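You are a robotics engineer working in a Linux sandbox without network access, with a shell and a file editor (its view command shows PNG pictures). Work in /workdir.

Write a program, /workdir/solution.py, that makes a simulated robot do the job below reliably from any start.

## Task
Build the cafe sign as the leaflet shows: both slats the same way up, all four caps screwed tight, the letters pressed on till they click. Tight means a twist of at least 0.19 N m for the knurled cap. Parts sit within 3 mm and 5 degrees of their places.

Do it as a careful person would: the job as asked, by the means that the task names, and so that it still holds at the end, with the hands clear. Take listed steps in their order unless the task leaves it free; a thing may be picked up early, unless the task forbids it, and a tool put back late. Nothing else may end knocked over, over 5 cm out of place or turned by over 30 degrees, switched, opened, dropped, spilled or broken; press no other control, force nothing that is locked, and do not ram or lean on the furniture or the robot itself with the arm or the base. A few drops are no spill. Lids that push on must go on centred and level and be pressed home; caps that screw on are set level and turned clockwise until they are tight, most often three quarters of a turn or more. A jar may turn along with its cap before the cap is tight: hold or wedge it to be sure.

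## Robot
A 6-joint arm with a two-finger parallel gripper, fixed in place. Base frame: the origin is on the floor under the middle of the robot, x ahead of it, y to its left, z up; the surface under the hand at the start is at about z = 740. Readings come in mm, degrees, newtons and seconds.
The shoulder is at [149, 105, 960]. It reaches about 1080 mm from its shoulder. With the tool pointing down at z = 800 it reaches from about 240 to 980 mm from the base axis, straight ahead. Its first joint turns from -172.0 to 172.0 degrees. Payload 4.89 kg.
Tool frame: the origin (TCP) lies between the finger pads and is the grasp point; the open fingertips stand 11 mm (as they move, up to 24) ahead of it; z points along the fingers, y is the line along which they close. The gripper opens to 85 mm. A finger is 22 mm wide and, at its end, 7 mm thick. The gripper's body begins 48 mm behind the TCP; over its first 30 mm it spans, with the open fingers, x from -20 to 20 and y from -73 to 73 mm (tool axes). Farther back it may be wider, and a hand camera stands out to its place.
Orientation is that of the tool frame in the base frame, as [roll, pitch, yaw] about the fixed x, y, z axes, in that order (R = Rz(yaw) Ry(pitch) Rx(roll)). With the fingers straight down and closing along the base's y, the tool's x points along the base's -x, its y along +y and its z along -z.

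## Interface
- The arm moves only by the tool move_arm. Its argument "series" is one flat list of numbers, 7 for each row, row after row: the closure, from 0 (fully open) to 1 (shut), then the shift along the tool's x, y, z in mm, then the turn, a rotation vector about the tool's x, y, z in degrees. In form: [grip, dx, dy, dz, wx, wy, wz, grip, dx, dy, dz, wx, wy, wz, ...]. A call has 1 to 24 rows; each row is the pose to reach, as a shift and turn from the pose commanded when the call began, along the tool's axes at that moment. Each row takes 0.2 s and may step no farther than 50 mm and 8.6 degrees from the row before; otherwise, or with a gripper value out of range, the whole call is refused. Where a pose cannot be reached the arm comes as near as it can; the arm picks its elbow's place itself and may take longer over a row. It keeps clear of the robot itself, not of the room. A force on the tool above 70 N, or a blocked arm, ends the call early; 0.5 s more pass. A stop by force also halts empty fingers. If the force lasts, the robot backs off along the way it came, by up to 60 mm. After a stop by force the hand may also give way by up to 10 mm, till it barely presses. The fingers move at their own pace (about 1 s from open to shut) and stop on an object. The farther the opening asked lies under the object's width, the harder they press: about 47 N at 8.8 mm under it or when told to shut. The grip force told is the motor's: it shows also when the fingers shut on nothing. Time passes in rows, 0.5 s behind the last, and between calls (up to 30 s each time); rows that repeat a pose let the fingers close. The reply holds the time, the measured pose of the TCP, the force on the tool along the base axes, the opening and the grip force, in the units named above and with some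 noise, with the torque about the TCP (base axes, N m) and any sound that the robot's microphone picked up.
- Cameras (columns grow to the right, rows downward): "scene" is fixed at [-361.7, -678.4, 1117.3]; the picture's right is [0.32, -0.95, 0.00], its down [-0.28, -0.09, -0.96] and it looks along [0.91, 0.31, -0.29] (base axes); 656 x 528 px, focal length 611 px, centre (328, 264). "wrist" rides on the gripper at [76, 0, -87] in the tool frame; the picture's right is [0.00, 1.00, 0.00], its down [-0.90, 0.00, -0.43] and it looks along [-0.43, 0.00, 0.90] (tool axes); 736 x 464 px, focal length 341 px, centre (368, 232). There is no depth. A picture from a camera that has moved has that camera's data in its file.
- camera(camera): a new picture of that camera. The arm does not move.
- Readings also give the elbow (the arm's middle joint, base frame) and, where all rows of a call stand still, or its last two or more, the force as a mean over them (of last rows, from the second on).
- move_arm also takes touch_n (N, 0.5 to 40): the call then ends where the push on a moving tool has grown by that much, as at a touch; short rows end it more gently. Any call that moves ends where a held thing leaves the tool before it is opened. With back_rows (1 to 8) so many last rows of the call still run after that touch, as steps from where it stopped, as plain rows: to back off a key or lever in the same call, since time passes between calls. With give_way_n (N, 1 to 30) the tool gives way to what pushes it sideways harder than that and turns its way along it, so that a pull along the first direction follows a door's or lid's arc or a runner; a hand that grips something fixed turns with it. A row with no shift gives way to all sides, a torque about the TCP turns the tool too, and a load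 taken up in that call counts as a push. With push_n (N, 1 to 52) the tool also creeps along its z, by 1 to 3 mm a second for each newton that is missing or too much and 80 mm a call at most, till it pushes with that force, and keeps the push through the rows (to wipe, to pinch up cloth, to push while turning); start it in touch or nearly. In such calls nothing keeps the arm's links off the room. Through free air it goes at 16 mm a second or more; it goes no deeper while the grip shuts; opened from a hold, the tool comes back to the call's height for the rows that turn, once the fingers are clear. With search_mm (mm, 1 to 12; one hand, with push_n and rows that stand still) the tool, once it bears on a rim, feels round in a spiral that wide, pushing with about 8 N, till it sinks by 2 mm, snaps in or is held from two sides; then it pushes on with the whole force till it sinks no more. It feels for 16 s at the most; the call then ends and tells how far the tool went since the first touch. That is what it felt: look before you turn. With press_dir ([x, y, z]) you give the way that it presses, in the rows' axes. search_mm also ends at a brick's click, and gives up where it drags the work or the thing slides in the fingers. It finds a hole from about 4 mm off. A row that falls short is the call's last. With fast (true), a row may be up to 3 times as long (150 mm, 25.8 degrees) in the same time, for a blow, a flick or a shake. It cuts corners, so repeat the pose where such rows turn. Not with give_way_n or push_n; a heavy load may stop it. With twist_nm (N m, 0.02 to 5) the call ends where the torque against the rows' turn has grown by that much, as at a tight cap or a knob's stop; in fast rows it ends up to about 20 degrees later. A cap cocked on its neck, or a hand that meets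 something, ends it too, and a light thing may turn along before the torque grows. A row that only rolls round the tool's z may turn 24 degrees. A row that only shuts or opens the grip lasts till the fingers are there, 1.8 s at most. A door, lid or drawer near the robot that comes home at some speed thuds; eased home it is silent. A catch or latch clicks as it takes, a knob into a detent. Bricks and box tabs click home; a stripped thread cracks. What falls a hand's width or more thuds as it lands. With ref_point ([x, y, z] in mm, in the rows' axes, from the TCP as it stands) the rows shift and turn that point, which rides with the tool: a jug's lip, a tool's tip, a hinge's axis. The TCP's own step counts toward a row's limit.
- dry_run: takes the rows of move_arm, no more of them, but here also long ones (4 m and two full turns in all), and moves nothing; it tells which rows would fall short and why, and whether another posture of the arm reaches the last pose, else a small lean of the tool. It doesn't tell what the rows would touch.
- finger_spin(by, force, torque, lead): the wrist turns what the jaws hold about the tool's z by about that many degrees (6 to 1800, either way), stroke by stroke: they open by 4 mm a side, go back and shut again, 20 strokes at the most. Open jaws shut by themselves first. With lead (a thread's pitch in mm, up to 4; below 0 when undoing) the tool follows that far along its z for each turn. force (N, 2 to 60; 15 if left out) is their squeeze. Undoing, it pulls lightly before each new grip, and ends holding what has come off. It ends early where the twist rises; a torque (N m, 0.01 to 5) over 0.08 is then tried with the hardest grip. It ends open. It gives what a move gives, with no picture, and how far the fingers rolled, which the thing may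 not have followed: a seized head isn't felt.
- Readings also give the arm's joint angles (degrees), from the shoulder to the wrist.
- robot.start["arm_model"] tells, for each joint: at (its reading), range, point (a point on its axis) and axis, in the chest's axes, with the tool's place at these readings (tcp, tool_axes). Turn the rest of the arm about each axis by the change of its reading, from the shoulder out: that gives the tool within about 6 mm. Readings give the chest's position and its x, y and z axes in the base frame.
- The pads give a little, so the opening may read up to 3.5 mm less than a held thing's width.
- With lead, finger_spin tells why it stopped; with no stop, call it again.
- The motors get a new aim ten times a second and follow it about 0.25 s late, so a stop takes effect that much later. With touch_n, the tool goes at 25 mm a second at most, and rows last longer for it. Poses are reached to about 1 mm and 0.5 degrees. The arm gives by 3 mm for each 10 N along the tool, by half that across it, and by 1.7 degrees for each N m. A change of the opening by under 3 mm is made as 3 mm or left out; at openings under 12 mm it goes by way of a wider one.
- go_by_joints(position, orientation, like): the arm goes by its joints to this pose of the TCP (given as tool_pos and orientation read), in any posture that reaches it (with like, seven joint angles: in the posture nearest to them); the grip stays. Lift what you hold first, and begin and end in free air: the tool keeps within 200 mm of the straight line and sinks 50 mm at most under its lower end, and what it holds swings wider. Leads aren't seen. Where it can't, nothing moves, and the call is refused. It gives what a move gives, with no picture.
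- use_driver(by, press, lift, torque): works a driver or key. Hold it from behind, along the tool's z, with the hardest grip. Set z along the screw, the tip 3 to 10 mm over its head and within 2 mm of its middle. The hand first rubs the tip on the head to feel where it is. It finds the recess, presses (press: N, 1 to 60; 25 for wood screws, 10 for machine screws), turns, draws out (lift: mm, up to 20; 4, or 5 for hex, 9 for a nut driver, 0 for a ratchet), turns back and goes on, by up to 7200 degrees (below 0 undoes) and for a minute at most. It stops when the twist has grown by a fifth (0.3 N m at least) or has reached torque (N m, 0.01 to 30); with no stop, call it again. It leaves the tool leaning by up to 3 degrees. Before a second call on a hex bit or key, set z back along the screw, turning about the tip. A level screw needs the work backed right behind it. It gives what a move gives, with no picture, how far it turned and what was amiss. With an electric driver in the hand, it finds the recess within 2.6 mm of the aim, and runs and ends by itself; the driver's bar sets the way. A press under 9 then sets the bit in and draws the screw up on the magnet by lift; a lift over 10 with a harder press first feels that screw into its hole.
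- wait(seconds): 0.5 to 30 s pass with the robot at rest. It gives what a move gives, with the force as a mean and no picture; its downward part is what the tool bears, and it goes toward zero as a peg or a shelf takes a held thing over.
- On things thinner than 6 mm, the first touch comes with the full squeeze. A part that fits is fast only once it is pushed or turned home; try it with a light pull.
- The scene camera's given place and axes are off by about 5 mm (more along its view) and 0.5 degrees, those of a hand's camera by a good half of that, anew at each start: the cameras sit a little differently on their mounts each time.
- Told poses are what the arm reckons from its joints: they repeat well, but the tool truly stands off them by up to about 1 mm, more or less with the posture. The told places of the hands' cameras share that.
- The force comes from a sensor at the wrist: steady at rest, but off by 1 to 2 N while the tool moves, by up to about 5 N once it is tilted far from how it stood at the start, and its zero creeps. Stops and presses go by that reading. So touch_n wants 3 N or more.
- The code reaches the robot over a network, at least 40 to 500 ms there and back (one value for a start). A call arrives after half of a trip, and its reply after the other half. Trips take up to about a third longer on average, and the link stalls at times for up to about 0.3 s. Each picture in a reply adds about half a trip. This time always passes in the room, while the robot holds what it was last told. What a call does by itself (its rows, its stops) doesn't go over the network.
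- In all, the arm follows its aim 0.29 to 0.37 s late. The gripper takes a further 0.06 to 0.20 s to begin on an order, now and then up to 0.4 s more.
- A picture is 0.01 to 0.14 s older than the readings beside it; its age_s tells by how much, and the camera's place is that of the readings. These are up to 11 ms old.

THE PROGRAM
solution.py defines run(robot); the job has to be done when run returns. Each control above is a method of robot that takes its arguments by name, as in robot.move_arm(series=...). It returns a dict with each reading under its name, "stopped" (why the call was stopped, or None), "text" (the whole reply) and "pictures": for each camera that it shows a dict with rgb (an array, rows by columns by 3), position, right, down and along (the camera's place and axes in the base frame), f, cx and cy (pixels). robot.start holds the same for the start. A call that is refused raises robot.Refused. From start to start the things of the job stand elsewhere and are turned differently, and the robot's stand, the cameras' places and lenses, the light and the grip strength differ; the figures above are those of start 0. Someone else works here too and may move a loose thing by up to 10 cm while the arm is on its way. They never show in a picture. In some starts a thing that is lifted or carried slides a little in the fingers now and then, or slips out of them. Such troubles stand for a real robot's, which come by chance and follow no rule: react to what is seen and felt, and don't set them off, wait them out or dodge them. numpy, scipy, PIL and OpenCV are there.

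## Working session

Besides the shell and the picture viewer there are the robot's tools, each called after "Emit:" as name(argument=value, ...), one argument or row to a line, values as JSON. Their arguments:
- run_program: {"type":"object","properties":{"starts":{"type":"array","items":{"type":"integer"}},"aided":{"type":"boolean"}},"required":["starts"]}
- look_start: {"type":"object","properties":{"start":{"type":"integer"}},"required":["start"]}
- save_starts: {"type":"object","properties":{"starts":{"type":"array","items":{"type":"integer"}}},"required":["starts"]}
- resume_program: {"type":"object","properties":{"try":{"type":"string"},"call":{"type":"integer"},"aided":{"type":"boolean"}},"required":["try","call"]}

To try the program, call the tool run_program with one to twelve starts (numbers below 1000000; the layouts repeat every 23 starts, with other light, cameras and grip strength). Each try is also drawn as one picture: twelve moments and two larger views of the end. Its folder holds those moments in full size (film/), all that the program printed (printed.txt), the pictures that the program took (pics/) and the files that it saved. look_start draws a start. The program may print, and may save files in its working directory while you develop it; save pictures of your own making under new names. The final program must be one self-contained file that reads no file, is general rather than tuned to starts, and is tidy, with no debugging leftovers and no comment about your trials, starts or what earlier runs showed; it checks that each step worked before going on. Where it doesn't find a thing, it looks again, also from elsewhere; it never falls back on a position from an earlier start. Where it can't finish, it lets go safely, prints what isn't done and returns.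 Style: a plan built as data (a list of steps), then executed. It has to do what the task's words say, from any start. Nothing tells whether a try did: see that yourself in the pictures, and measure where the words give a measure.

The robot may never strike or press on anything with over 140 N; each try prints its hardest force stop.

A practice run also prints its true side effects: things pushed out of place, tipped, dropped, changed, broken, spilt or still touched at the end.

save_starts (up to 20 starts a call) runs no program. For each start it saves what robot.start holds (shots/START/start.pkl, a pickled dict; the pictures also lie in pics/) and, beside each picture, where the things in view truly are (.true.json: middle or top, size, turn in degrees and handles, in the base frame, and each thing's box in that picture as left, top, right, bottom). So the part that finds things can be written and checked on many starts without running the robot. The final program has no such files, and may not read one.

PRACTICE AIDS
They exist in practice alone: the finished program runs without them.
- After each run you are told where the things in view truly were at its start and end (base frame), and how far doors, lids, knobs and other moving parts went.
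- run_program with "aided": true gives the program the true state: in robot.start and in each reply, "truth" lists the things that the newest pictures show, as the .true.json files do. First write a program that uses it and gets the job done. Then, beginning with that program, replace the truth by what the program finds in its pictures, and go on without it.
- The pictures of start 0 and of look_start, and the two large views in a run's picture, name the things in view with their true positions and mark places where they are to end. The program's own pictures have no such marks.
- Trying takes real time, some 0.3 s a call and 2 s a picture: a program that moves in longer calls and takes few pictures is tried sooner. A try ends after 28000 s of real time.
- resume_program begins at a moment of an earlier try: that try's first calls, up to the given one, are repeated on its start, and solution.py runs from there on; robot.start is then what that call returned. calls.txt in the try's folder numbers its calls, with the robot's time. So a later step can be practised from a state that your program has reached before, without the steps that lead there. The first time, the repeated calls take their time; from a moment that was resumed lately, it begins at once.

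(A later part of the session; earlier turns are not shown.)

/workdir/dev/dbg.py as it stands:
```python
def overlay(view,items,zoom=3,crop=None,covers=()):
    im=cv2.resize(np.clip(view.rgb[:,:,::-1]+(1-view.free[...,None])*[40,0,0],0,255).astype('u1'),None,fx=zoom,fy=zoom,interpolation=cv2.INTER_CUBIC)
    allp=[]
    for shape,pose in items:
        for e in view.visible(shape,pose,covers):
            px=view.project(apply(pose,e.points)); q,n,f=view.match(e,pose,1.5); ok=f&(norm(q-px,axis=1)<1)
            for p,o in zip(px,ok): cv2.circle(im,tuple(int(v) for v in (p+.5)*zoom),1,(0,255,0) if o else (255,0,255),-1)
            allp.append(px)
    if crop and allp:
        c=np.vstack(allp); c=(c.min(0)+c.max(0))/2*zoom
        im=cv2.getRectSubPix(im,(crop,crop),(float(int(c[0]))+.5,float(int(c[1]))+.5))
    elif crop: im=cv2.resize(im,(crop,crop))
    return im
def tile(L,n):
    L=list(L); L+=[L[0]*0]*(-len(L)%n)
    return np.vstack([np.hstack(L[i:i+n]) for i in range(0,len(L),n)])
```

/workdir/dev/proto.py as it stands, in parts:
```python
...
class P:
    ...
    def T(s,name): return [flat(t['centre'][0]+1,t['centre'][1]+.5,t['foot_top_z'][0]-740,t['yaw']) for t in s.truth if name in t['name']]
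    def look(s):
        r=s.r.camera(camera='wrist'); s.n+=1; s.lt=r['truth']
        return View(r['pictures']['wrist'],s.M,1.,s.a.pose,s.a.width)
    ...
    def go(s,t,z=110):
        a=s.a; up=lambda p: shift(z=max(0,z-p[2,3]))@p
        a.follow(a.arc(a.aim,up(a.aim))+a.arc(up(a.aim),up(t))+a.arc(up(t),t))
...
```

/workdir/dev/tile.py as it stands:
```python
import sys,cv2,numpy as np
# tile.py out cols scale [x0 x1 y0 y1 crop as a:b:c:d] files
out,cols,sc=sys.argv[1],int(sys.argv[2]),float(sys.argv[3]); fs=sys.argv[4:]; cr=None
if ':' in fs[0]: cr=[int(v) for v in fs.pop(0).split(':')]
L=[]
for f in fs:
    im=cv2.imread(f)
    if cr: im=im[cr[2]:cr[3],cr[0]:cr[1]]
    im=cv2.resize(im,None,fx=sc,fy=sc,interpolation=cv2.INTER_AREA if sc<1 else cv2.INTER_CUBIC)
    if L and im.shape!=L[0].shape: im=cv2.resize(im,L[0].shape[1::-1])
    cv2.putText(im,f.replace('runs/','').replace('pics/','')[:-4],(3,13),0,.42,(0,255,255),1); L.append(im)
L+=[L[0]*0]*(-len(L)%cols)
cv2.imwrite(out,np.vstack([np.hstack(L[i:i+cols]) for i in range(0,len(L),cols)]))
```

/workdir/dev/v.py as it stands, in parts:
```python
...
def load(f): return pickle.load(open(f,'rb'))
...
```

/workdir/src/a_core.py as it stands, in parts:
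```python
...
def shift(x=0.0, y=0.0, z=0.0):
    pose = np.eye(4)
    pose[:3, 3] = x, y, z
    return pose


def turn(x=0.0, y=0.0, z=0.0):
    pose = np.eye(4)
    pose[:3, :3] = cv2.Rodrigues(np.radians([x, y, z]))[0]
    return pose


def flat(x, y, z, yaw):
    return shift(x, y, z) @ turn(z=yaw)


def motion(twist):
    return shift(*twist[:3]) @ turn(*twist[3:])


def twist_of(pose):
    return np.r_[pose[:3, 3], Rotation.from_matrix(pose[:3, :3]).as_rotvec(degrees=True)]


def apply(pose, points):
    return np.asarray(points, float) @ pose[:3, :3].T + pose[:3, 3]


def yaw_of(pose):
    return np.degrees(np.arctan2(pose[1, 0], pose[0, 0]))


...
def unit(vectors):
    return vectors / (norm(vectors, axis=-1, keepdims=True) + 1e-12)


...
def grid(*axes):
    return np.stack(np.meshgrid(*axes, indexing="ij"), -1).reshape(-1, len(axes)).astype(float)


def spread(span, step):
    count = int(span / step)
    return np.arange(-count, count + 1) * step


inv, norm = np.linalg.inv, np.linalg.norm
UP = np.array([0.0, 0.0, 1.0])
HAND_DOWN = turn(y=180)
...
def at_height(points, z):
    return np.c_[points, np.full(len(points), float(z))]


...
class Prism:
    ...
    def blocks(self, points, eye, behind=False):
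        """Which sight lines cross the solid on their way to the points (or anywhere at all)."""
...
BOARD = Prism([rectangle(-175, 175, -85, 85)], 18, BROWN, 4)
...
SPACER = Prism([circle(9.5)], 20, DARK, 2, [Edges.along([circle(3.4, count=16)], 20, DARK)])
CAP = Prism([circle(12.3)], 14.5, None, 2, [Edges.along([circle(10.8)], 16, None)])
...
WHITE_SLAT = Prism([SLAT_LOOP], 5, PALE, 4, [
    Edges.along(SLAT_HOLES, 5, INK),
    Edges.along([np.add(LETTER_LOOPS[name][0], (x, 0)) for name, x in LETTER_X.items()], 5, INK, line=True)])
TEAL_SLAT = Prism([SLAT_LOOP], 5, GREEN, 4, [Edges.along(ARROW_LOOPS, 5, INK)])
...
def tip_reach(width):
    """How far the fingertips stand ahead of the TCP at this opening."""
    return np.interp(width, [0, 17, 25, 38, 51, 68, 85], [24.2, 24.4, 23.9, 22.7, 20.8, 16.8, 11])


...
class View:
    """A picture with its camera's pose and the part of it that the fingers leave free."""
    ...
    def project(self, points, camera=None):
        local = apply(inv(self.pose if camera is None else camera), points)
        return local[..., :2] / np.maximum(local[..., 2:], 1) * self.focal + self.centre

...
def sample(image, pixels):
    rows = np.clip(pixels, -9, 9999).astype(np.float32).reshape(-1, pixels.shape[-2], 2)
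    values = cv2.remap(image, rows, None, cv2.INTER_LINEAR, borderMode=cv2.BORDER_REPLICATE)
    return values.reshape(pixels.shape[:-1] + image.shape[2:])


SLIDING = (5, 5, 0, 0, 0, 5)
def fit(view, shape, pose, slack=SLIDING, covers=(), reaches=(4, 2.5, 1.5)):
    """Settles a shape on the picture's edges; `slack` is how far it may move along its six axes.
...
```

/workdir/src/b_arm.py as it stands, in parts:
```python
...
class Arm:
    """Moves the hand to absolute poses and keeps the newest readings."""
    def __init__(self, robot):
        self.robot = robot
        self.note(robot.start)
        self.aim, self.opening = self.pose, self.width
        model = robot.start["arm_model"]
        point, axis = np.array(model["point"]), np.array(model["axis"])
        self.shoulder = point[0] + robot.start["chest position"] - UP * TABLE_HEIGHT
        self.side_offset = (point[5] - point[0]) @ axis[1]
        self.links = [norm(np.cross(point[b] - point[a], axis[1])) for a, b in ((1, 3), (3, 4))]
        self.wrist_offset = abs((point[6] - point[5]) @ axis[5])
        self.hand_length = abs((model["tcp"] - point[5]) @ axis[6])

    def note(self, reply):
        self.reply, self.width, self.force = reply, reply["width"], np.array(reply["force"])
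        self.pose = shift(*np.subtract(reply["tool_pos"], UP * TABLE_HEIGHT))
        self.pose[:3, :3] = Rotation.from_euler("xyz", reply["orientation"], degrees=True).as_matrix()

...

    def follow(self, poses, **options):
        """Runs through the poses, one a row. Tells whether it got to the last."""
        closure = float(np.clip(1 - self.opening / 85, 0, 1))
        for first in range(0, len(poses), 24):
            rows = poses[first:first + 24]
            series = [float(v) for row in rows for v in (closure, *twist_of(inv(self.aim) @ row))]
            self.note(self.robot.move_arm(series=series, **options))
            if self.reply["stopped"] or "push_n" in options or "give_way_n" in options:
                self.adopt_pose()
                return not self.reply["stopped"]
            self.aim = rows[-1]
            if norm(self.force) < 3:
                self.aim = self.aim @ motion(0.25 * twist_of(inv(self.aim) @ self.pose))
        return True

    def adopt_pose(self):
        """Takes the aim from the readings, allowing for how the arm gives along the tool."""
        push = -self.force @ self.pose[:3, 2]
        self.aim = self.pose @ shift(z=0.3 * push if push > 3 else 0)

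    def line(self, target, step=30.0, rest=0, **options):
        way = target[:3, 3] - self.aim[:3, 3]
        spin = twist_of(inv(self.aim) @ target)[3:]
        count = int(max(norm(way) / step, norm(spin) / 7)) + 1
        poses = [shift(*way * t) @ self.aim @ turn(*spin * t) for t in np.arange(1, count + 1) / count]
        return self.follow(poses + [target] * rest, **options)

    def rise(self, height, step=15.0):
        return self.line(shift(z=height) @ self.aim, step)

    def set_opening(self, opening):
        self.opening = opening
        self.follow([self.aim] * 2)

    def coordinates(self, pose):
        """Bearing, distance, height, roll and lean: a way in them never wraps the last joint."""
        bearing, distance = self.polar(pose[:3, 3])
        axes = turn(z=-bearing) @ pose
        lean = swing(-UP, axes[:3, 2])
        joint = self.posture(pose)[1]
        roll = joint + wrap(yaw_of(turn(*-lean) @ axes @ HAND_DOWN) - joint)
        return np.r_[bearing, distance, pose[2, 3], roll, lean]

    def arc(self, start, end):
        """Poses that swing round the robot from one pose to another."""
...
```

View /workdir/dev/a.png

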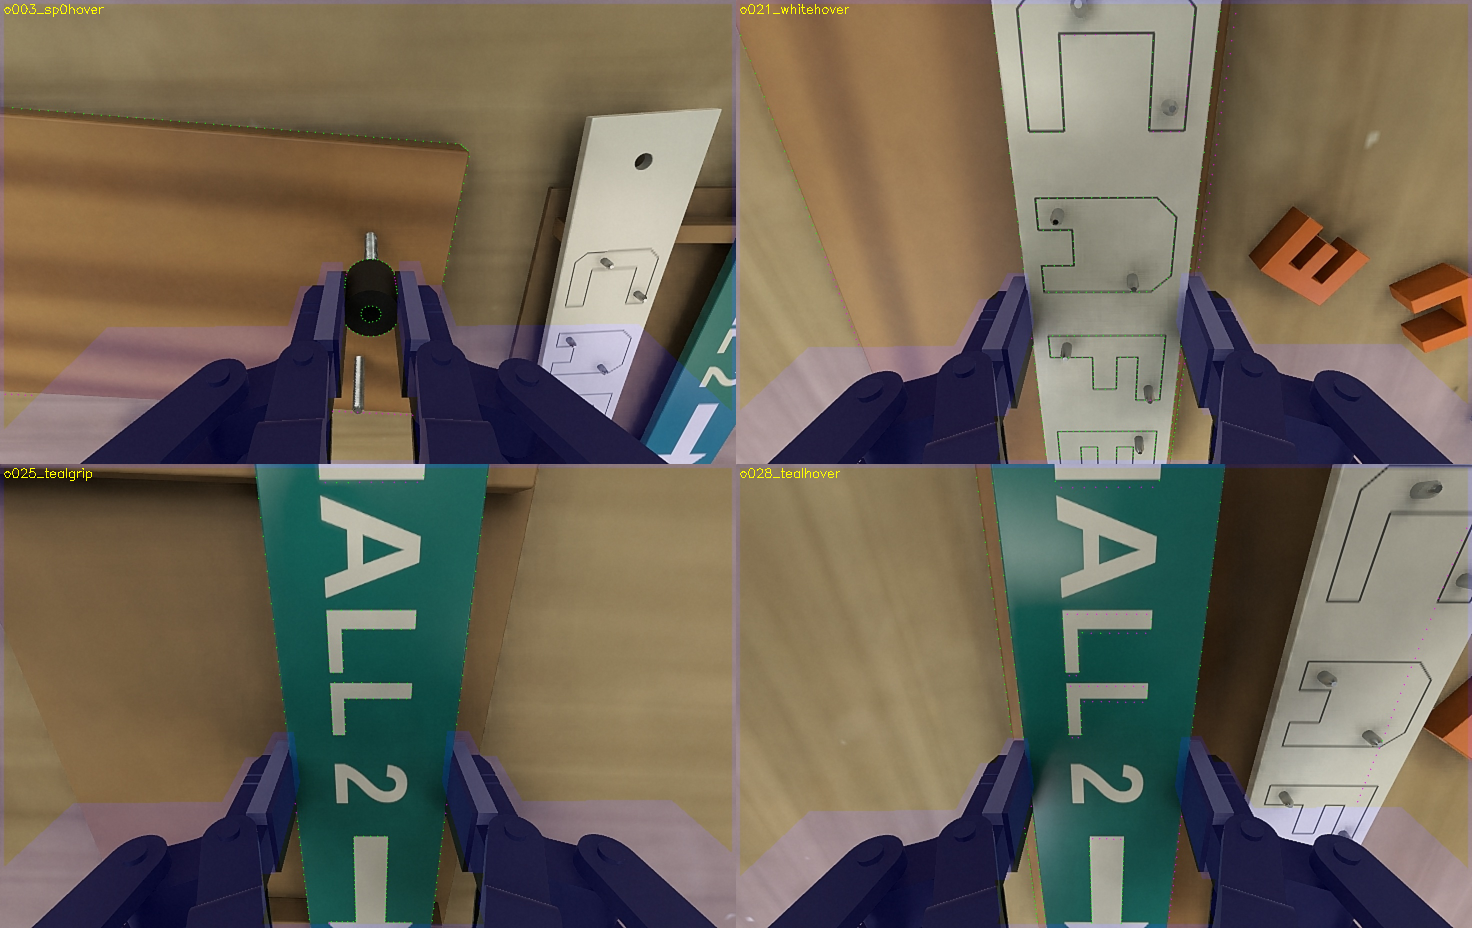

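```bash
cd /workdir; cat src/a_core.py src/b_arm.py dev/dbg.py dev/proto.py > solution.py; cat >> solution.py <<'E'
def run(robot):
    s=P(robot); a=s.a
    t=flat(700,-100,100,0)@HAND_DOWN; s.go(t); aim=a.aim.copy()
    def mv(rows,**k):
        a.note(robot.move_arm(series=[float(v) for r in rows for v in (0,*r,0,0,0)],**k)); return twist_of(inv(t)@a.pose)
    def st(n=1): return mv([(0,0,0)]*n)
    def w(x):
        a.note(robot.wait(seconds=x)); return twist_of(inv(t)@a.pose)
    for d in [(0,0,-5),(0,0,-5),(0,0,-30),(5,0,0),(-5,0,0),(0,5,0),(0,-5,0)]:
        print(d,mv([d,(0,0,0)]),w(.5),w(2))
    print('rest')
    for d in [(0,0,-5),(0,0,-5),(5,0,0),(0,5,0)]:
        print(d,mv([d]+[(0,0,0)]*5),w(.5),st(3))
    print('slow')
    for d in [(0,0,-5),(0,0,-5),(5,0,0),(0,5,0)]:
        print(d,mv([np.array(d)*k/10 for k in range(10,-1,-1)]),w(.5))
    print('touch')
    for d in [(0,0,-5),(0,0,-5),(5,0,0),(0,5,0)]:
        print(d,mv([np.array(d)*k/3 for k in range(3,-1,-1)],touch_n=5),w(.5))
    print('tiny')
    for d in [(0,0,-1)]*4:
        print(d,mv([d,(0,0,0)]),w(.5))
    for d in [(0,0,-30),(30,0,0),(0,30,0)]:
        mv([d,(0,0,0)]); print([twist_of(inv(a.pose)@s.look().told) for i in range(2)])
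E
```

```text
(no output)
```

Emit:
run_program(
  starts=[3],
  aided=true,
)

```text
start 3: the program ran to its end; ended at 111 s after 68 calls; force stops 0; side effects: none; picture: runs/007_start3/film.png
truly, at the start (base frame, mm): sign backboard middle [639.0, 96.0, 766.0], turned -95.0 degrees; sign spacer middle [812.0, -54.0, 750.0], turned -131.0 degrees; sign spacer middle [498.0, -82.0, 750.0], turned -5.0 degrees; sign spacer middle [543.0, -260.0, 750.0], turned 168.0 degrees; sign spacer middle [713.0, -210.0, 750.0], turned -73.0 degrees; teal arrow slat middle [700.0, 444.0, 758.0], turned 2.0 degrees; white letter slat middle [707.0, 361.0, 761.0], turned 4.0 degrees; knurled cap middle [518.0, -392.0, 748.0], turned 132.0 degrees; knurled cap middle [428.0, -125.0, 748.0], turned -53.0 degrees; knurled cap middle [936.0, -135.0, 748.0], turned 90.0 degrees; knurled cap middle [567.0, -320.0, 748.0], turned -130.0 degrees; raised f letter middle [627.0, -398.0, 747.0], turned -176.0 degrees; raised e letter middle [780.0, 78.0, 747.0], turned 54.0 degrees; raised c letter middle [855.0, 42.0, 747.0], turned -153.0 degrees; raised a letter middle [819.0, -249.0, 747.0], turned 93.0 degrees; sign leaflet middle [1002.0, 151.0, 873.0], turned -88.0 degrees
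truly, at the end (base frame, mm): sign backboard middle [639.0, 96.0, 766.0], turned -95.0 degrees; sign spacer middle [812.0, -54.0, 750.0], turned -131.0 degrees; sign spacer middle [498.0, -82.0, 750.0], turned -5.0 degrees; sign spacer middle [543.0, -260.0, 750.0], turned 168.0 degrees; sign spacer middle [713.0, -210.0, 750.0], turned -73.0 degrees; teal arrow slat middle [700.0, 444.0, 758.0], turned 2.0 degrees; white letter slat middle [707.0, 361.0, 761.0], turned 4.0 degrees; knurled cap middle [518.0, -392.0, 748.0], turned 132.0 degrees; knurled cap middle [428.0, -125.0, 748.0], turned -53.0 degrees; knurled cap middle [936.0, -135.0, 748.0], turned 90.0 degrees; knurled cap middle [567.0, -320.0, 748.0], turned -130.0 degrees; raised f letter middle [627.0, -398.0, 747.0], turned -176.0 degrees; raised e letter middle [780.0, 78.0, 747.0], turned 54.0 degrees; raised c letter middle [855.0, 42.0, 747.0], turned -153.0 degrees; raised a letter middle [819.0, -249.0, 747.0], turned 93.0 degrees; sign leaflet middle [1002.0, 151.0, 873.0], turned -88.0 degrees
(0, 0, -5) [-0.1 -0.5 -0.1 -0.   0.1  0.1] [-0.2 -0.5  0.  -0.   0.1  0.1] [-0.2 -0.5  0.  -0.   0.1  0.1]
(0, 0, -5) [-0.3 -0.6 -0.1 -0.   0.1  0.1] [-0.3 -0.6 -0.2 -0.   0.1  0.1] [-0.3 -0.6 -0.2 -0.   0.1  0.1]
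(0, 0, -30) [-0.4 -0.5  0.2 -0.   0.1  0.1] [ 0.  -0.3 -0.4 -0.   0.1  0.1] [ 0.  -0.3 -0.4 -0.   0.1  0.1]
(5, 0, 0) [-0.3 -0.3 -0.5 -0.   0.1  0.1] [-0.2 -0.2 -0.4 -0.   0.1  0.1] [-0.2 -0.2 -0.4 -0.   0.1  0.1]
(-5, 0, 0) [-0.1  0.5  0.1 -0.   0.1  0.1] [-0.1  0.4  0.1 -0.   0.1  0.1] [-0.1  0.4  0.1 -0.   0.1  0.1]
(0, 5, 0) [-0.1  0.4  0.  -0.   0.1  0.1] [-0.1  0.4  0.  -0.   0.1  0.1] [-0.1  0.4  0.  -0.   0.1  0.1]
(0, -5, 0) [-0.1  0.1  0.1 -0.   0.1  0.1] [-0.1  0.   0.  -0.   0.1  0.1] [-0.1  0.   0.  -0.   0.1  0.1]
rest
(0, 0, -5) [-0.2  0.  -0.2 -0.   0.1  0.1] [-0.2  0.  -0.2 -0.   0.1  0.1] [-0.2  0.  -0.2 -0.   0.1  0.1]
(0, 0, -5) [-0.5 -0.1 -0.4 -0.   0.1  0.1] [-0.5 -0.1 -0.3 -0.   0.1  0.1] [-0.5 -0.1 -0.3 -0.   0.1  0.1]
(5, 0, 0) [-0.2  0.2 -0.3 -0.   0.1  0.1] [-0.2  0.2 -0.3 -0.   0.1  0.1] [-0.2  0.2 -0.3 -0.   0.1  0.1]
(0, 5, 0) [ 0.  -0.1 -0.3 -0.   0.1  0.1] [ 0.  -0.1 -0.3 -0.   0.1  0.1] [ 0.  -0.1 -0.3 -0.   0.1  0.1]
slow
(0, 0, -5) [-0.1  0.2  0.1 -0.   0.1  0.1] [-0.1  0.1  0.  -0.   0.1  0.1]
(0, 0, -5) [-0.3  0.1  0.1 -0.   0.1  0.1] [-0.3  0.1  0.  -0.   0.1  0.1]
(5, 0, 0) [-0.4  0.2  0.  -0.   0.1  0.1] [-0.4  0.2 -0.1 -0.   0.1  0.1]
(0, 5, 0) [-0.4  0.4 -0.1 -0.   0.1  0.1] [-0.4  0.4 -0.2 -0.   0.1  0.1]
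touch
(0, 0, -5) [-0.5  0.3 -0.3 -0.   0.1  0.1] [-0.4  0.2 -0.5 -0.   0.1  0.1]
(0, 0, -5) [-0.5  0.2 -0.6 -0.   0.1  0.1] [-0.6  0.2 -0.8 -0.   0.1  0.1]
(5, 0, 0) [-0.7  0.  -0.1 -0.   0.1  0.1] [-0.6  0.1 -0.2 -0.   0.1  0.1]
(0, 5, 0) [-0.6  0.1 -0.3 -0.   0.1  0.1] [-0.6  0.1 -0.3 -0.   0.1  0.1]
tiny
(0, 0, -1) [-0.5  0.1 -0.3 -0.   0.1  0.1] [-0.5  0.1 -0.3 -0.   0.1  0.1]
(0, 0, -1) [-0.5  0.1 -0.4 -0.   0.1  0.1] [-0.5  0.1 -0.4 -0.   0.1  0.1]
(0, 0, -1) [-0.5  0.1 -0.4 -0.   0.1  0.1] [-0.5  0.1 -0.4 -0.   0.1  0.1]
(0, 0, -1) [-0.5  0.1 -0.4 -0.   0.1  0.1] [-0.5  0.1 -0.4 -0.   0.1  0.1]
[array([ 75.15,   0.57, -87.37, -20.01, -20.03,  88.32]), array([ 75.15,   0.57, -87.37, -20.01, -20.04,  88.32])]
[array([ 75.51,   0.77, -87.14, -20.09, -20.08,  88.31]), array([ 75.51,   0.77, -87.14, -20.11, -20.1 ,  88.31])]
[array([ 75.05,   0.4 , -87.37, -20.01, -20.04,  88.44]), array([ 75.05,   0.4 , -87.37, -20.  , -20.04,  88.41])]
```

```bash
cd /workdir; cat src/a_core.py src/b_arm.py dev/dbg.py dev/proto.py > solution.py; cat >> solution.py <<'E'
def run(robot):
    s=P(robot); a=s.a
    t=flat(700,-100,130,0)@HAND_DOWN; s.go(t)
    def mv(rows,**k):
        p=a.pose; rows=[np.array(r,float) for r in rows]; rows+=[rows[-1]]*2
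        a.note(robot.move_arm(series=[float(v) for r in rows for v in (0,*r)],**k)); return twist_of(inv(p@motion(rows[-1]))@a.pose)
    Z=(0,)*6; mv([Z])
    def test(tag,f,n=8):
        E=np.array([f(1-2*(i%2)) for i in range(n)]); print(tag,'rms',np.sqrt((E**2).mean(0)),'max',abs(E).max(0))
    for d in (1.5,3,8,20): test(f'z{d}',lambda s:mv([(0,0,d*s,0,0,0)]))
    test('z8 slow',lambda s:mv([(0,0,k*s,0,0,0) for k in range(1,9)],touch_n=5))
    for d in (.3,.7,1.5,5): test(f'yaw{d}',lambda s:mv([(0,0,0,0,0,d*s)]))
    test('back x.3',lambda s:mv([(0,0,-2,0,0,0),(.3*s,0,0,0,0,0)]))
    test('back yaw.2',lambda s:mv([(0,0,0,0,0,1.5),(0,0,0,0,0,.2*s)]))
    test('z2 x.3 yaw.2',lambda s:mv([(.3*s,0,2*s,0,0,.2*s)]))
E
```

```text
(no output)
```

Emit:
run_program(
  starts=[3],
  aided=true,
)

```text
start 3: the program ran to its end; ended at 169 s after 99 calls; force stops 0; side effects: none; picture: runs/008_start3/film.png
truly, at the start (base frame, mm): sign backboard middle [639.0, 96.0, 766.0], turned -95.0 degrees; sign spacer middle [812.0, -54.0, 750.0], turned -131.0 degrees; sign spacer middle [498.0, -82.0, 750.0], turned -5.0 degrees; sign spacer middle [543.0, -260.0, 750.0], turned 168.0 degrees; sign spacer middle [713.0, -210.0, 750.0], turned -73.0 degrees; teal arrow slat middle [700.0, 444.0, 758.0], turned 2.0 degrees; white letter slat middle [707.0, 361.0, 761.0], turned 4.0 degrees; knurled cap middle [518.0, -392.0, 748.0], turned 132.0 degrees; knurled cap middle [428.0, -125.0, 748.0], turned -53.0 degrees; knurled cap middle [936.0, -135.0, 748.0], turned 90.0 degrees; knurled cap middle [567.0, -320.0, 748.0], turned -130.0 degrees; raised f letter middle [627.0, -398.0, 747.0], turned -176.0 degrees; raised e letter middle [780.0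, 78.0, 747.0], turned 54.0 degrees; raised c letter middle [855.0, 42.0, 747.0], turned -153.0 degrees; raised a letter middle [819.0, -249.0, 747.0], turned 93.0 degrees; sign leaflet middle [1002.0, 151.0, 873.0], turned -88.0 degrees
truly, at the end (base frame, mm): sign backboard middle [639.0, 96.0, 766.0], turned -95.0 degrees; sign spacer middle [812.0, -54.0, 750.0], turned -131.0 degrees; sign spacer middle [498.0, -82.0, 750.0], turned -5.0 degrees; sign spacer middle [543.0, -260.0, 750.0], turned 168.0 degrees; sign spacer middle [713.0, -210.0, 750.0], turned -73.0 degrees; teal arrow slat middle [700.0, 444.0, 758.0], turned 2.0 degrees; white letter slat middle [707.0, 361.0, 761.0], turned 4.0 degrees; knurled cap middle [518.0, -392.0, 748.0], turned 132.0 degrees; knurled cap middle [428.0, -125.0, 748.0], turned -53.0 degrees; knurled cap middle [936.0, -135.0, 748.0], turned 90.0 degrees; knurled cap middle [567.0, -320.0, 748.0], turned -130.0 degrees; raised f letter middle [627.0, -398.0, 747.0], turned -176.0 degrees; raised e letter middle [780.0, 78.0, 747.0], turned 54.0 degrees; raised c letter middle [855.0, 42.0, 747.0], turned -153.0 degrees; raised a letter middle [819.0, -249.0, 747.0], turned 93.0 degrees; sign leaflet middle [1002.0, 151.0, 873.0], turned -88.0 degrees
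z1.5 rms [0.14 0.18 0.61 0.   0.   0.  ] max [0.2 0.4 0.8 0.  0.  0. ]
z3 rms [0.15 0.17 0.21 0.   0.   0.  ] max [0.31 0.3  0.4  0.   0.   0.  ]
z8 rms [0.6  0.17 0.3  0.   0.   0.  ] max [1.49 0.3  0.5  0.   0.   0.  ]
z20 rms [0.25 0.17 0.21 0.   0.   0.  ] max [0.44 0.4  0.3  0.   0.   0.  ]
z8 slow rms [0.29 0.28 0.43 0.   0.   0.  ] max [0.72 0.5  0.7  0.   0.   0.  ]
yaw0.3 rms [0.04 0.05 0.04 0.   0.   0.3 ] max [0.1 0.1 0.1 0.  0.  0.3]
yaw0.7 rms [0.   0.05 0.04 0.   0.   0.2 ] max [0.  0.1 0.1 0.  0.  0.2]
yaw1.5 rms [0.06 0.08 0.35 0.   0.   0.11] max [0.1 0.2 1.  0.  0.  0.2]
yaw5 rms [0.   0.   0.06 0.01 0.   0.21] max [0.   0.   0.1  0.01 0.   0.3 ]
back x.3 rms [0.4  0.51 0.46 0.   0.   0.04] max [0.6 0.9 1.  0.  0.  0.1]
back yaw.2 rms [0.   0.   0.05 0.   0.04 0.13] max [0.  0.  0.1 0.  0.1 0.2]
z2 x.3 yaw.2 rms [0.3  0.17 0.15 0.   0.1  0.2 ] max [0.6 0.3 0.2 0.  0.1 0.2]
```

```bash
cd /workdir; cat > dev/cal2.py <<'E'
exec(open('src/a_core.py').read()); exec(open('dev/dbg.py').read())
import pickle,itertools,time
np.set_printoptions(suppress=True,precision=3,linewidth=200)
def V(f,M):
    d=pickle.load(open(f,'rb')); l=d['last']; T=shift(*(np.array(l['tool_pos'])-UP*740)); T[:3,:3]=Rotation.from_euler('xyz',l['orientation'],degrees=True).as_matrix()
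    return View(d['pic'],M,1.,T,l['width'])
c0=np.array([-1.19,-.63,6.11,.237,0,.355])
views=[V(f'runs/005_start3/cal{k}.pkl',motion(c0)) for k in range(13)]
S=.7; ax=spread(330,S); N=len(ax); G=at_height(grid(ax+640,ax+97),0)
B=flat(640.2,97.1,0,-94.9)
maps=[]
for v in views:
    px=v.project(G).reshape(N,N,2); g=np.log(sample(v.rgb,px).mean(2)+10)
    ok=(sample(v.free,px)>.99)&~BOARD.blocks(apply(inv(B),G),apply(inv(B),v.eye)).reshape(N,N)
    h=cv2.GaussianBlur(g,(0,0),1.5)-cv2.GaussianBlur(g,(0,0),6)
    maps.append((h,cv2.erode(ok.astype('u1'),np.ones((41,41)))))
obs=[]
for i,j in itertools.combinations(range(13),2):
    m=maps[i][1]&maps[j][1]; m[:25]=0; m[-25:]=0; m[:,:25]=0; m[:,-25:]=0
    m&=cv2.dilate(abs(maps[i][0]),np.ones((31,31)))<.3
    pts=cv2.goodFeaturesToTrack(maps[i][0],60,.01,20,mask=m,blockSize=9)
    for x,y in ([] if pts is None else pts[:,0].astype(int)):
        r=cv2.matchTemplate(maps[j][0][y-18:y+19,x-18:x+19],maps[i][0][y-12:y+13,x-12:x+13],cv2.TM_CCOEFF_NORMED)
        _,best,_,(u,w)=cv2.minMaxLoc(r)
        if best>.93 and 0<u<12 and 0<w<12:
            f=lambda a,b,c:.5*(a-c)/(a-2*b+c)
            d=np.array([w-6+f(*r[w-1:w+2,u]),u-6+f(*r[w,u-1:u+2]),0])*S; P=G[y*N+x]
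            obs.append((i,j,*views[i].project(P),*views[j].project(P+d)))
obs=np.array(obs); print(len(obs))
I,J=obs[:,0].astype(int),obs[:,1].astype(int); told=np.array([v.told for v in views])
def res(x):
    C=told@motion(x[:6]); C[:,:3,3]+=x[13:].reshape(-1,3)
    def hit(k,px):
        n=(px-views[0].centre-x[9:11])/(views[0].focal*(1+x[7])); n=n*(1+x[8]*(n**2).sum(1,keepdims=True))
        r=np.einsum('nij,nj->ni',C[k,:3,:3],at_height(n,1)); e=C[k,:3,3]-[640,97,0]; nn=np.r_[np.radians(x[11:13]),1]
        return (e+r*((x[6]-e@nn)/(r@nn))[:,None])[:,:2]
    return np.r_[(hit(I,obs[:,2:4])-hit(J,obs[:,4:6])).ravel(),x[13:]*.3]
for free in ([0,1,2,3,4,5],list(range(7)),list(range(7))+[11,12],list(range(9)),list(range(11)),list(range(13)),list(range(7))+list(range(13,52)),list(range(52))):
    def f(y):
        x=np.zeros(52); x[free]=y; return res(x)
    r=least_squares(f,np.r_[c0,np.zeros(46)][free],loss='cauchy',f_scale=.15,x_scale='jac'); print(r.x[:13],np.median(abs(r.fun)))
print(r.x[13:].reshape(-1,3).T)
E
python3 dev/cal2.py
```

```text
563
[-1.069 -0.989  5.509  0.18   0.06   0.072] 0.32452846573134764
[-1.07  -0.722  4.888  0.169  0.06   0.053  0.814] 0.2621929371347136
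[-1.066 -0.773  5.204  0.18   0.054  0.089  0.618 -0.087  0.004] 0.26157456427159786
[-1.036 -0.626  4.517  0.191  0.053  0.064  0.827  0.    -0.002] 0.2615240294249759
[-1.119 -0.57   4.897  0.153  0.058  0.057  0.814  0.    -0.001 -0.056  0.337] 0.2583247579799206
[-1.046 -0.664  4.806  0.174  0.049  0.078  0.641  0.001 -0.002 -0.03   0.195 -0.078  0.002] 0.25025325988877967
[ -0.398 -33.524 247.546   0.255   0.043   0.011  17.632   1.423  -0.433 -49.968  -1.441  -1.296 -49.892] 0.0003627654018761861
[ -0.424 -32.181 244.676   1.002   0.142  -0.094  20.564  -0.031  -0.008   1.374  -1.954  -0.034   0.135] 0.00039929291137982825
[[   1.444   -1.453    0.283    0.237   -1.166    0.215    0.609   -0.393   -0.071   -1.896   -0.344    0.174   -1.628]
 [  -0.361   -1.225    0.289   -0.006    0.389    0.177   -0.101   -0.846   -0.404    3.053   -1.359    0.504    0.24 ]
 [ -50.199  -50.122  -49.84    49.925 -109.548   50.472  -49.964   90.13  -149.54     0.08     0.453   -0.202   -0.156]]
```

```bash
cd /workdir; python3 - <<'E'
s=open('dev/cal2.py').read()
s=s.replace("return np.r_[(hit(I,obs[:,2:4])-hit(J,obs[:,4:6])).ravel(),x[13:]*.3]","return np.r_[((hit(I,obs[:,2:4])-hit(J,obs[:,4:6]))*(600/(C[I,2,3]+C[J,2,3]-2*x[6]))[:,None]).ravel(),np.repeat(x[13:],25)*.03]")
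s=s.replace("list(range(9)),list(range(11)),list(range(13)),","")
open('dev/cal2.py','w').write(s)
E
python3 dev/cal2.py
```

```text
563
[-1.099 -1.016  5.36   0.171  0.068  0.072] 0.04657039105878158
[-1.09  -0.71   4.817  0.17   0.065  0.052  0.804] 0.034966173306930616
[-1.113 -0.775  5.169  0.179  0.062  0.086  0.606 -0.086  0.001] 0.037952426643048674
[-1.206 -0.785  5.039  0.172  0.078  0.04   0.791 -0.082 -0.054 -0.161 -0.047 -0.194  0.1  ] 0.01294947171385453
[-1.279 -0.761  4.644  0.161  0.069  0.058  0.846  0.002 -0.001 -0.108  0.138  0.025 -0.018] 0.015619108752345422
[[-0.104 -0.04  -0.078 -0.108  0.083  0.226  0.211 -0.102 -0.117 -0.038  0.098 -0.043  0.013]
 [-0.048 -0.176  0.122 -0.003 -0.104  0.08  -0.09   0.149 -0.158  0.056 -0.006  0.044  0.133]
 [-0.147  0.081  0.181  0.166  0.021  0.2   -0.102  0.008  0.108 -0.248 -0.005 -0.231 -0.031]]
```

```bash
cd /workdir; python3 - <<'E'
s=open('src/b_arm.py').read()
a=s.index('    def follow('); b=s.index('    def coordinates(')
s=s[:a]+'''    def follow(self, poses, **options):
        """Runs through the poses, one a row. Tells whether it got to the last."""
        closure = float(np.clip(1 - self.opening / 85, 0, 1))
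        origin = self.pose
        for first in range(0, len(poses), 24):
            rows = poses[first:first + 24]
            series = [float(v) for row in rows for v in (closure, *twist_of(inv(origin) @ row))]
            self.note(self.robot.move_arm(series=series, **options))
            if self.reply["stopped"]:
                return False
            origin = rows[-1]
        return True

    def slide(self, way, step=20.0, rest=0, **options):
        """Moves straight without turning."""
        count = int(norm(way) / step) + 1
        poses = [shift(*np.multiply(way, k / count)) @ self.pose for k in range(1, count + 1)]
        return self.follow(poses + poses[-1:] * rest, **options)

    def set_opening(self, opening):
        self.opening = opening
        self.follow([self.pose] * 2)

    def settle(self, target, near=0.3, straight=0.15):
        """Takes out what a move has left over. The arm skips tiny moves, so each gets a detour."""
        for _ in range(8):
            spin = twist_of(inv(self.pose) @ target)[3:]
            if norm(spin * [0.4, 0.4, 1]) <= straight:
                break
            self.follow([self.pose @ turn(*spin - 1.5 * unit(spin))], )
            self.follow([self.pose @ turn(*twist_of(inv(self.pose) @ target)[3:])] * 2)
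        for _ in range(5):
            way = target[:3, 3] - self.pose[:3, 3]
            if norm(way * [1, 1, 0.2]) <= near:
                break
            if way[2] > -1.5:
                self.slide(way + 3 * UP, rest=1)
            self.slide(target[:3, 3] - self.pose[:3, 3], rest=2)

'''+s[b:]
s=s.replace("self.aim, self.opening = self.pose, self.width","self.opening = self.width").replace("unit(spin))], )","unit(spin))])")
open('src/b_arm.py','w').write(s)
E
cat > dev/proto.py <<'E'

import pickle
np.set_printoptions(suppress=True,precision=2,linewidth=200)
TABLE_HEIGHT=740.6
class P:
    def __init__(s,robot):
        s.r=robot; s.a=Arm(robot); s.M=motion([-1.1,-.75,5.,.17,.065,.055]); s.n=0
        s.truth=robot.camera(camera='scene')['truth']; s.a.note(robot.wait(seconds=.5))
        s.X=inv(s.a.pose)@View(robot.camera(camera='wrist')['pictures']['wrist']).told
    def T(s,name): return [flat(t['centre'][0]+1,t['centre'][1]+.5,t['foot_top_z'][0]-740,t['yaw']) for t in s.truth if name in t['name']]
    def look(s):
        r=s.r.camera(camera='wrist'); s.n+=1; s.lt=r['truth']; s.a.pose=View(r['pictures']['wrist']).told@inv(s.X)
        return View(r['pictures']['wrist'],s.M,1.,s.a.pose,s.a.width)
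    def show(s,v,items,tag,covers=()): cv2.imwrite(f'o{s.n:03d}_{tag}.jpg',overlay(v,items,2,None,covers))
    def go(s,t,z=110):
        a=s.a; up=lambda p: shift(z=max(0,z-p[2,3]))@p
        a.follow(a.arc(a.pose,up(a.pose))+a.arc(up(a.pose),up(t))+a.arc(up(t),t)+[t]*2)
    def say(s,tag):
        r=s.a.reply; print(tag,s.a.pose[:3,3],r['force'],r['wrist_torque'],r['width'],r['grasp_force'],(r['stopped'] or '')[:60],{k:v for k,v in r.items() if not k.startswith('stopped') and k not in ('stopped','text','time_s','tool_pos','orientation','force','wrist_torque','width','grasp_force','joint angles','elbow',"joints allow a turn about the tool's z of",'chest position','chest axes','truth','pictures')})
    def pick(s,sh,p,G,w,tag):
        a=s.a; a.opening=w+16; s.go(shift(z=35)@p@G); v=s.look(); q,sc=fit(v,sh,p,(5,5,0,0,0,0 if sh in(CAP,SPACER) else 5),reaches=(7,4,2.5,1.5))
        a.settle(shift(z=22)@q@G,.5,.3); a.slide(-22*UP,5,touch_n=6); a.set_opening(w-12)
        v=s.look(); q2,sc=fit(v,sh,q,(3,3,0,0,0,0 if sh in(CAP,SPACER) else 3)); print(tag,' gripped',a.width,a.reply['grasp_force'],twist_of(inv(q)@q2),sc); s.show(v,[(sh,q2)],tag+'grip')
        H=inv(a.pose)@q2; a.slide(30*UP); return H
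    def align(s,sh,H,ref,rp,rel,gap,tag,covers=(),slack=SLIDING):
        a=s.a; rnd=sh in(CAP,SPACER); s.go(shift(z=gap+6)@rp@rel@inv(H))
        v=s.look(); q,sc=fit(v,sh,a.pose@H,(3,3,.1,1,1,0 if rnd else 3)); H2=inv(a.pose)@q
        r2,sr=fit(v,ref,rp,slack,covers=[(sh,q),*covers])
        print(' inhand',twist_of(inv(H)@H2),round(sc,2),'ref',twist_of(inv(rp)@r2),round(sr,2)); s.show(v,[(sh,q),(ref,r2)],tag+'hover')
        H=H2; rp=r2
        a.settle(shift(z=gap)@rp@rel@inv(H)); print(' err',twist_of(inv(rp@rel)@a.pose@H))
        return H,rp
def grasp(w,low,x=0,yaw=0): return flat(x,0,low+tip_reach(w),yaw)@HAND_DOWN
ST=grid([-135,135],[-40,40])
def run(robot):
    s=P(robot); a=s.a; B=s.T('backboard')[0]
    sp=s.T('spacer')
    for k,(x,y) in enumerate(ST):
        p=shift(*sp[k][:3,3]); H=s.pick(SPACER,p,grasp(19,4),19,f'sp{k}')
        rel=flat(x,y,18,-yaw_of(B)); H,B=s.align(SPACER,H,BOARD,B,rel,37,f'sp{k}')
        a.slide(-39*UP,3,touch_n=5); s.say('down')
        a.set_opening(32); a.slide(45*UP)
    cov=[]
    for nm,sh,y in (('white',WHITE_SLAT,40),('teal',TEAL_SLAT,-40)):
        a.opening=85; s.go(B@flat(0,0,160,90)@HAND_DOWN); v=s.look(); B,sc=fit(v,BOARD,B,covers=cov); print('board',twist_of(B),sc)
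        p=s.T(nm)[0]; H=s.pick(sh,p,grasp(52,-6),52,nm)
        rel=shift(0,y,38); H,B=s.align(sh,H,BOARD,B,rel,18,nm,cov,(0,0,3,0,0,0)); B[2,3]=0
        a.slide(-22*UP,3,touch_n=5); s.say('down'); print(twist_of(inv(B@rel)@a.pose@H))
        a.set_opening(64); a.slide(45*UP); cov.append((sh,B@rel))
E
cat src/a_core.py src/b_arm.py dev/dbg.py dev/proto.py > solution.py
```

```text
(no output)
```

Emit:
run_program(
  starts=[3],
  aided=true,
)

```text
start 3: the program ran to its end; ended at 238 s after 143 calls; force stops 0; side effects: none; picture: runs/009_start3/film.png
truly, at the start (base frame, mm): sign backboard middle [639.0, 96.0, 766.0], turned -95.0 degrees; sign spacer middle [812.0, -54.0, 750.0], turned -131.0 degrees; sign spacer middle [498.0, -82.0, 750.0], turned -5.0 degrees; sign spacer middle [543.0, -260.0, 750.0], turned 168.0 degrees; sign spacer middle [713.0, -210.0, 750.0], turned -73.0 degrees; teal arrow slat middle [700.0, 444.0, 758.0], turned 2.0 degrees; white letter slat middle [707.0, 361.0, 761.0], turned 4.0 degrees; knurled cap middle [518.0, -392.0, 748.0], turned 132.0 degrees; knurled cap middle [428.0, -125.0, 748.0], turned -53.0 degrees; knurled cap middle [936.0, -135.0, 748.0], turned 90.0 degrees; knurled cap middle [567.0, -320.0, 748.0], turned -130.0 degrees; raised f letter middle [627.0, -398.0, 747.0], turned -176.0 degrees; raised e letter middle [780.0, 78.0, 747.0], turned 54.0 degrees; raised c letter middle [855.0, 42.0, 747.0], turned -153.0 degrees; raised a letter middle [819.0, -249.0, 747.0], turned 93.0 degrees; sign leaflet middle [1002.0, 151.0, 873.0], turned -88.0 degrees
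truly, at the end (base frame, mm): sign backboard middle [639.0, 96.0, 766.0], turned -95.0 degrees; sign spacer middle [610.0, 235.0, 768.0], turned -130.0 degrees; sign spacer middle [689.0, 228.0, 768.0], turned -6.0 degrees; sign spacer middle [588.0, -35.0, 768.0], turned 167.0 degrees; sign spacer middle [668.0, -41.0, 768.0], turned -69.0 degrees; teal arrow slat middle [601.0, 103.0, 794.0], turned -94.0 degrees; white letter slat middle [680.0, 95.0, 797.0], turned -95.0 degrees; knurled cap middle [518.0, -392.0, 748.0], turned 132.0 degrees; knurled cap middle [428.0, -125.0, 748.0], turned -53.0 degrees; knurled cap middle [936.0, -135.0, 748.0], turned 90.0 degrees; knurled cap middle [567.0, -320.0, 748.0], turned -130.0 degrees; raised f letter middle [627.0, -398.0, 747.0], turned -176.0 degrees; raised e letter middle [780.0, 78.0, 747.0], turned 54.0 degrees; raised c letter middle [855.0, 42.0, 747.0], turned -153.0 degrees; raised a letter middle [819.0, -249.0, 747.0], turned 93.0 degrees; sign leaflet middle [1002.0, 151.0, 873.0], turned -88.0 degrees
sp0  gripped 18.4 42.8 [0.07 0.89 0.   0.   0.   0.  ] 0.8490566037735849
 inhand [-0.03  0.03 -0.   -0.04  0.14 -0.  ] 0.85 ref [-0.63  0.54  0.    0.    0.    0.42] 0.86
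 err [ 0.04 -0.18 36.16 -0.13 -0.04  0.47]
down [611.3 234.9  46.2] [-0.7, 0.5, 0.8] [-0.06, -0.1, 0.0] 18.4 42.2 stopped in row 14: the force on the tool changed by as much  {}
sp1  gripped 18.4 43.3 [0.15 1.07 0.   0.   0.   0.  ] 0.8148148148148148
 inhand [-0.03 -0.01 -0.   -0.05  0.06 -0.  ] 0.82 ref [ 0.46 -1.    0.    0.    0.    0.01] 1.0
 err [-0.27  0.05 37.19 -0.12  0.03  0.05]
down [690.1 227.6  46.7] [-0.2, 0.4, 0.6] [-0.03, -0.08, -0.01] 18.4 42.5 stopped in row 14: the force on the tool changed by as much  {}
sp2  gripped 18.0 42.6 [0.4  0.51 0.   0.   0.   0.  ] 0.9607843137254902
 inhand [-0.06  0.06  0.    0.17  0.22 -0.  ] 0.88 ref [-0.67  0.76  0.    0.    0.    0.01] 0.93
 err [-0.12  0.13 37.6   0.3  -0.    0.03]
down [589.2 -34.5  46.7] [-0.4, 0.2, 1.1] [-0.02, -0.05, 0.01] 18.0 42.8 stopped in row 14: the force on the tool changed by as much  {}
sp3  gripped 17.2 36.4 [0.25 0.84 0.   0.   0.   0.  ] 0.8888888888888888
 inhand [-0.06  0.04 -0.    0.22  0.17 -0.  ] 0.85 ref [-0.15 -0.54  0.    0.    0.   -0.01] 1.0
 err [-0.19 -0.76 36.55  0.13  0.14  0.05]
down [669.4 -41.5  46.2] [-0.6, 0.3, 1.0] [-0.04, -0.09, 0.01] 17.2 36.5 stopped in row 14: the force on the tool changed by as much  {}
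board [640.02  97.25   0.    -0.    -0.   -94.61] 0.967741935483871
white  gripped 52.0 43.0 [0.4  0.68 0.   0.   0.   0.09] 0.9148936170212766
 inhand [-0.05 -0.01  0.06  0.03  0.05  0.03] 0.9 ref [ 0.    0.   -0.75  0.    0.    0.  ] 1.0
 err [ 0.25 -0.59 18.23  0.11  0.22  0.02]
down [679.2  93.5  67.1] [-0.3, 0.3, 0.6] [-0.21, -0.06, 0.03] 52.0 42.7 stopped in row 4: the force on the tool changed by as much a {}
[ 0.29 -0.09 14.07  0.11 -0.08  0.12]
board [639.86  97.6    0.    -0.    -0.   -94.62] 0.4798387096774194
teal  gripped 52.0 42.4 [0.09 0.5  0.   0.   0.   0.05] 0.9330143540669856
 inhand [ 0.28  0.03 -0.02  0.51 -1.78 -0.26] 0.25 ref [-0.    0.   -2.42  0.    0.   -0.  ] 0.96
 err [ 0.05  1.13 13.56  0.44 -0.01 -0.08]
down [600.5 100.2  63.9] [-1.1, 0.6, 1.3] [-0.11, -0.19, 0.01] 51.6 43.5 stopped in row 3: the force on the tool changed by as much a {}
[-0.04  1.05 10.94  0.54 -0.01 -0.09]
```

```bash
cd /workdir; grep -n camera runs/009_start3/calls.txt | tail -9; cd runs/009_start3; P=$(ls pics/*wrist.png | tail -4 | head -1); python3 ../../dev/tile.py ../../dev/a.png 2 .5 o*whitehover.jpg $P o*tealhover.jpg $(ls film/* | tail -1); ls film
```

```text
71:71 119.7 s camera
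85:85 143.3 s camera
87:87 147.8 s camera
91:91 154.7 s camera
94:94 162.3 s camera
110:110 188.1 s camera
112:112 193.0 s camera
116:116 199.1 s camera
119:119 205.6 s camera
00_0s.png
01_13s.png
02_29s.png
03_45s.png
04_63s.png
05_85s.png
06_102s.png
07_121s.png
08_148s.png
09_177s.png
10_209s.png
11_238s.png
```

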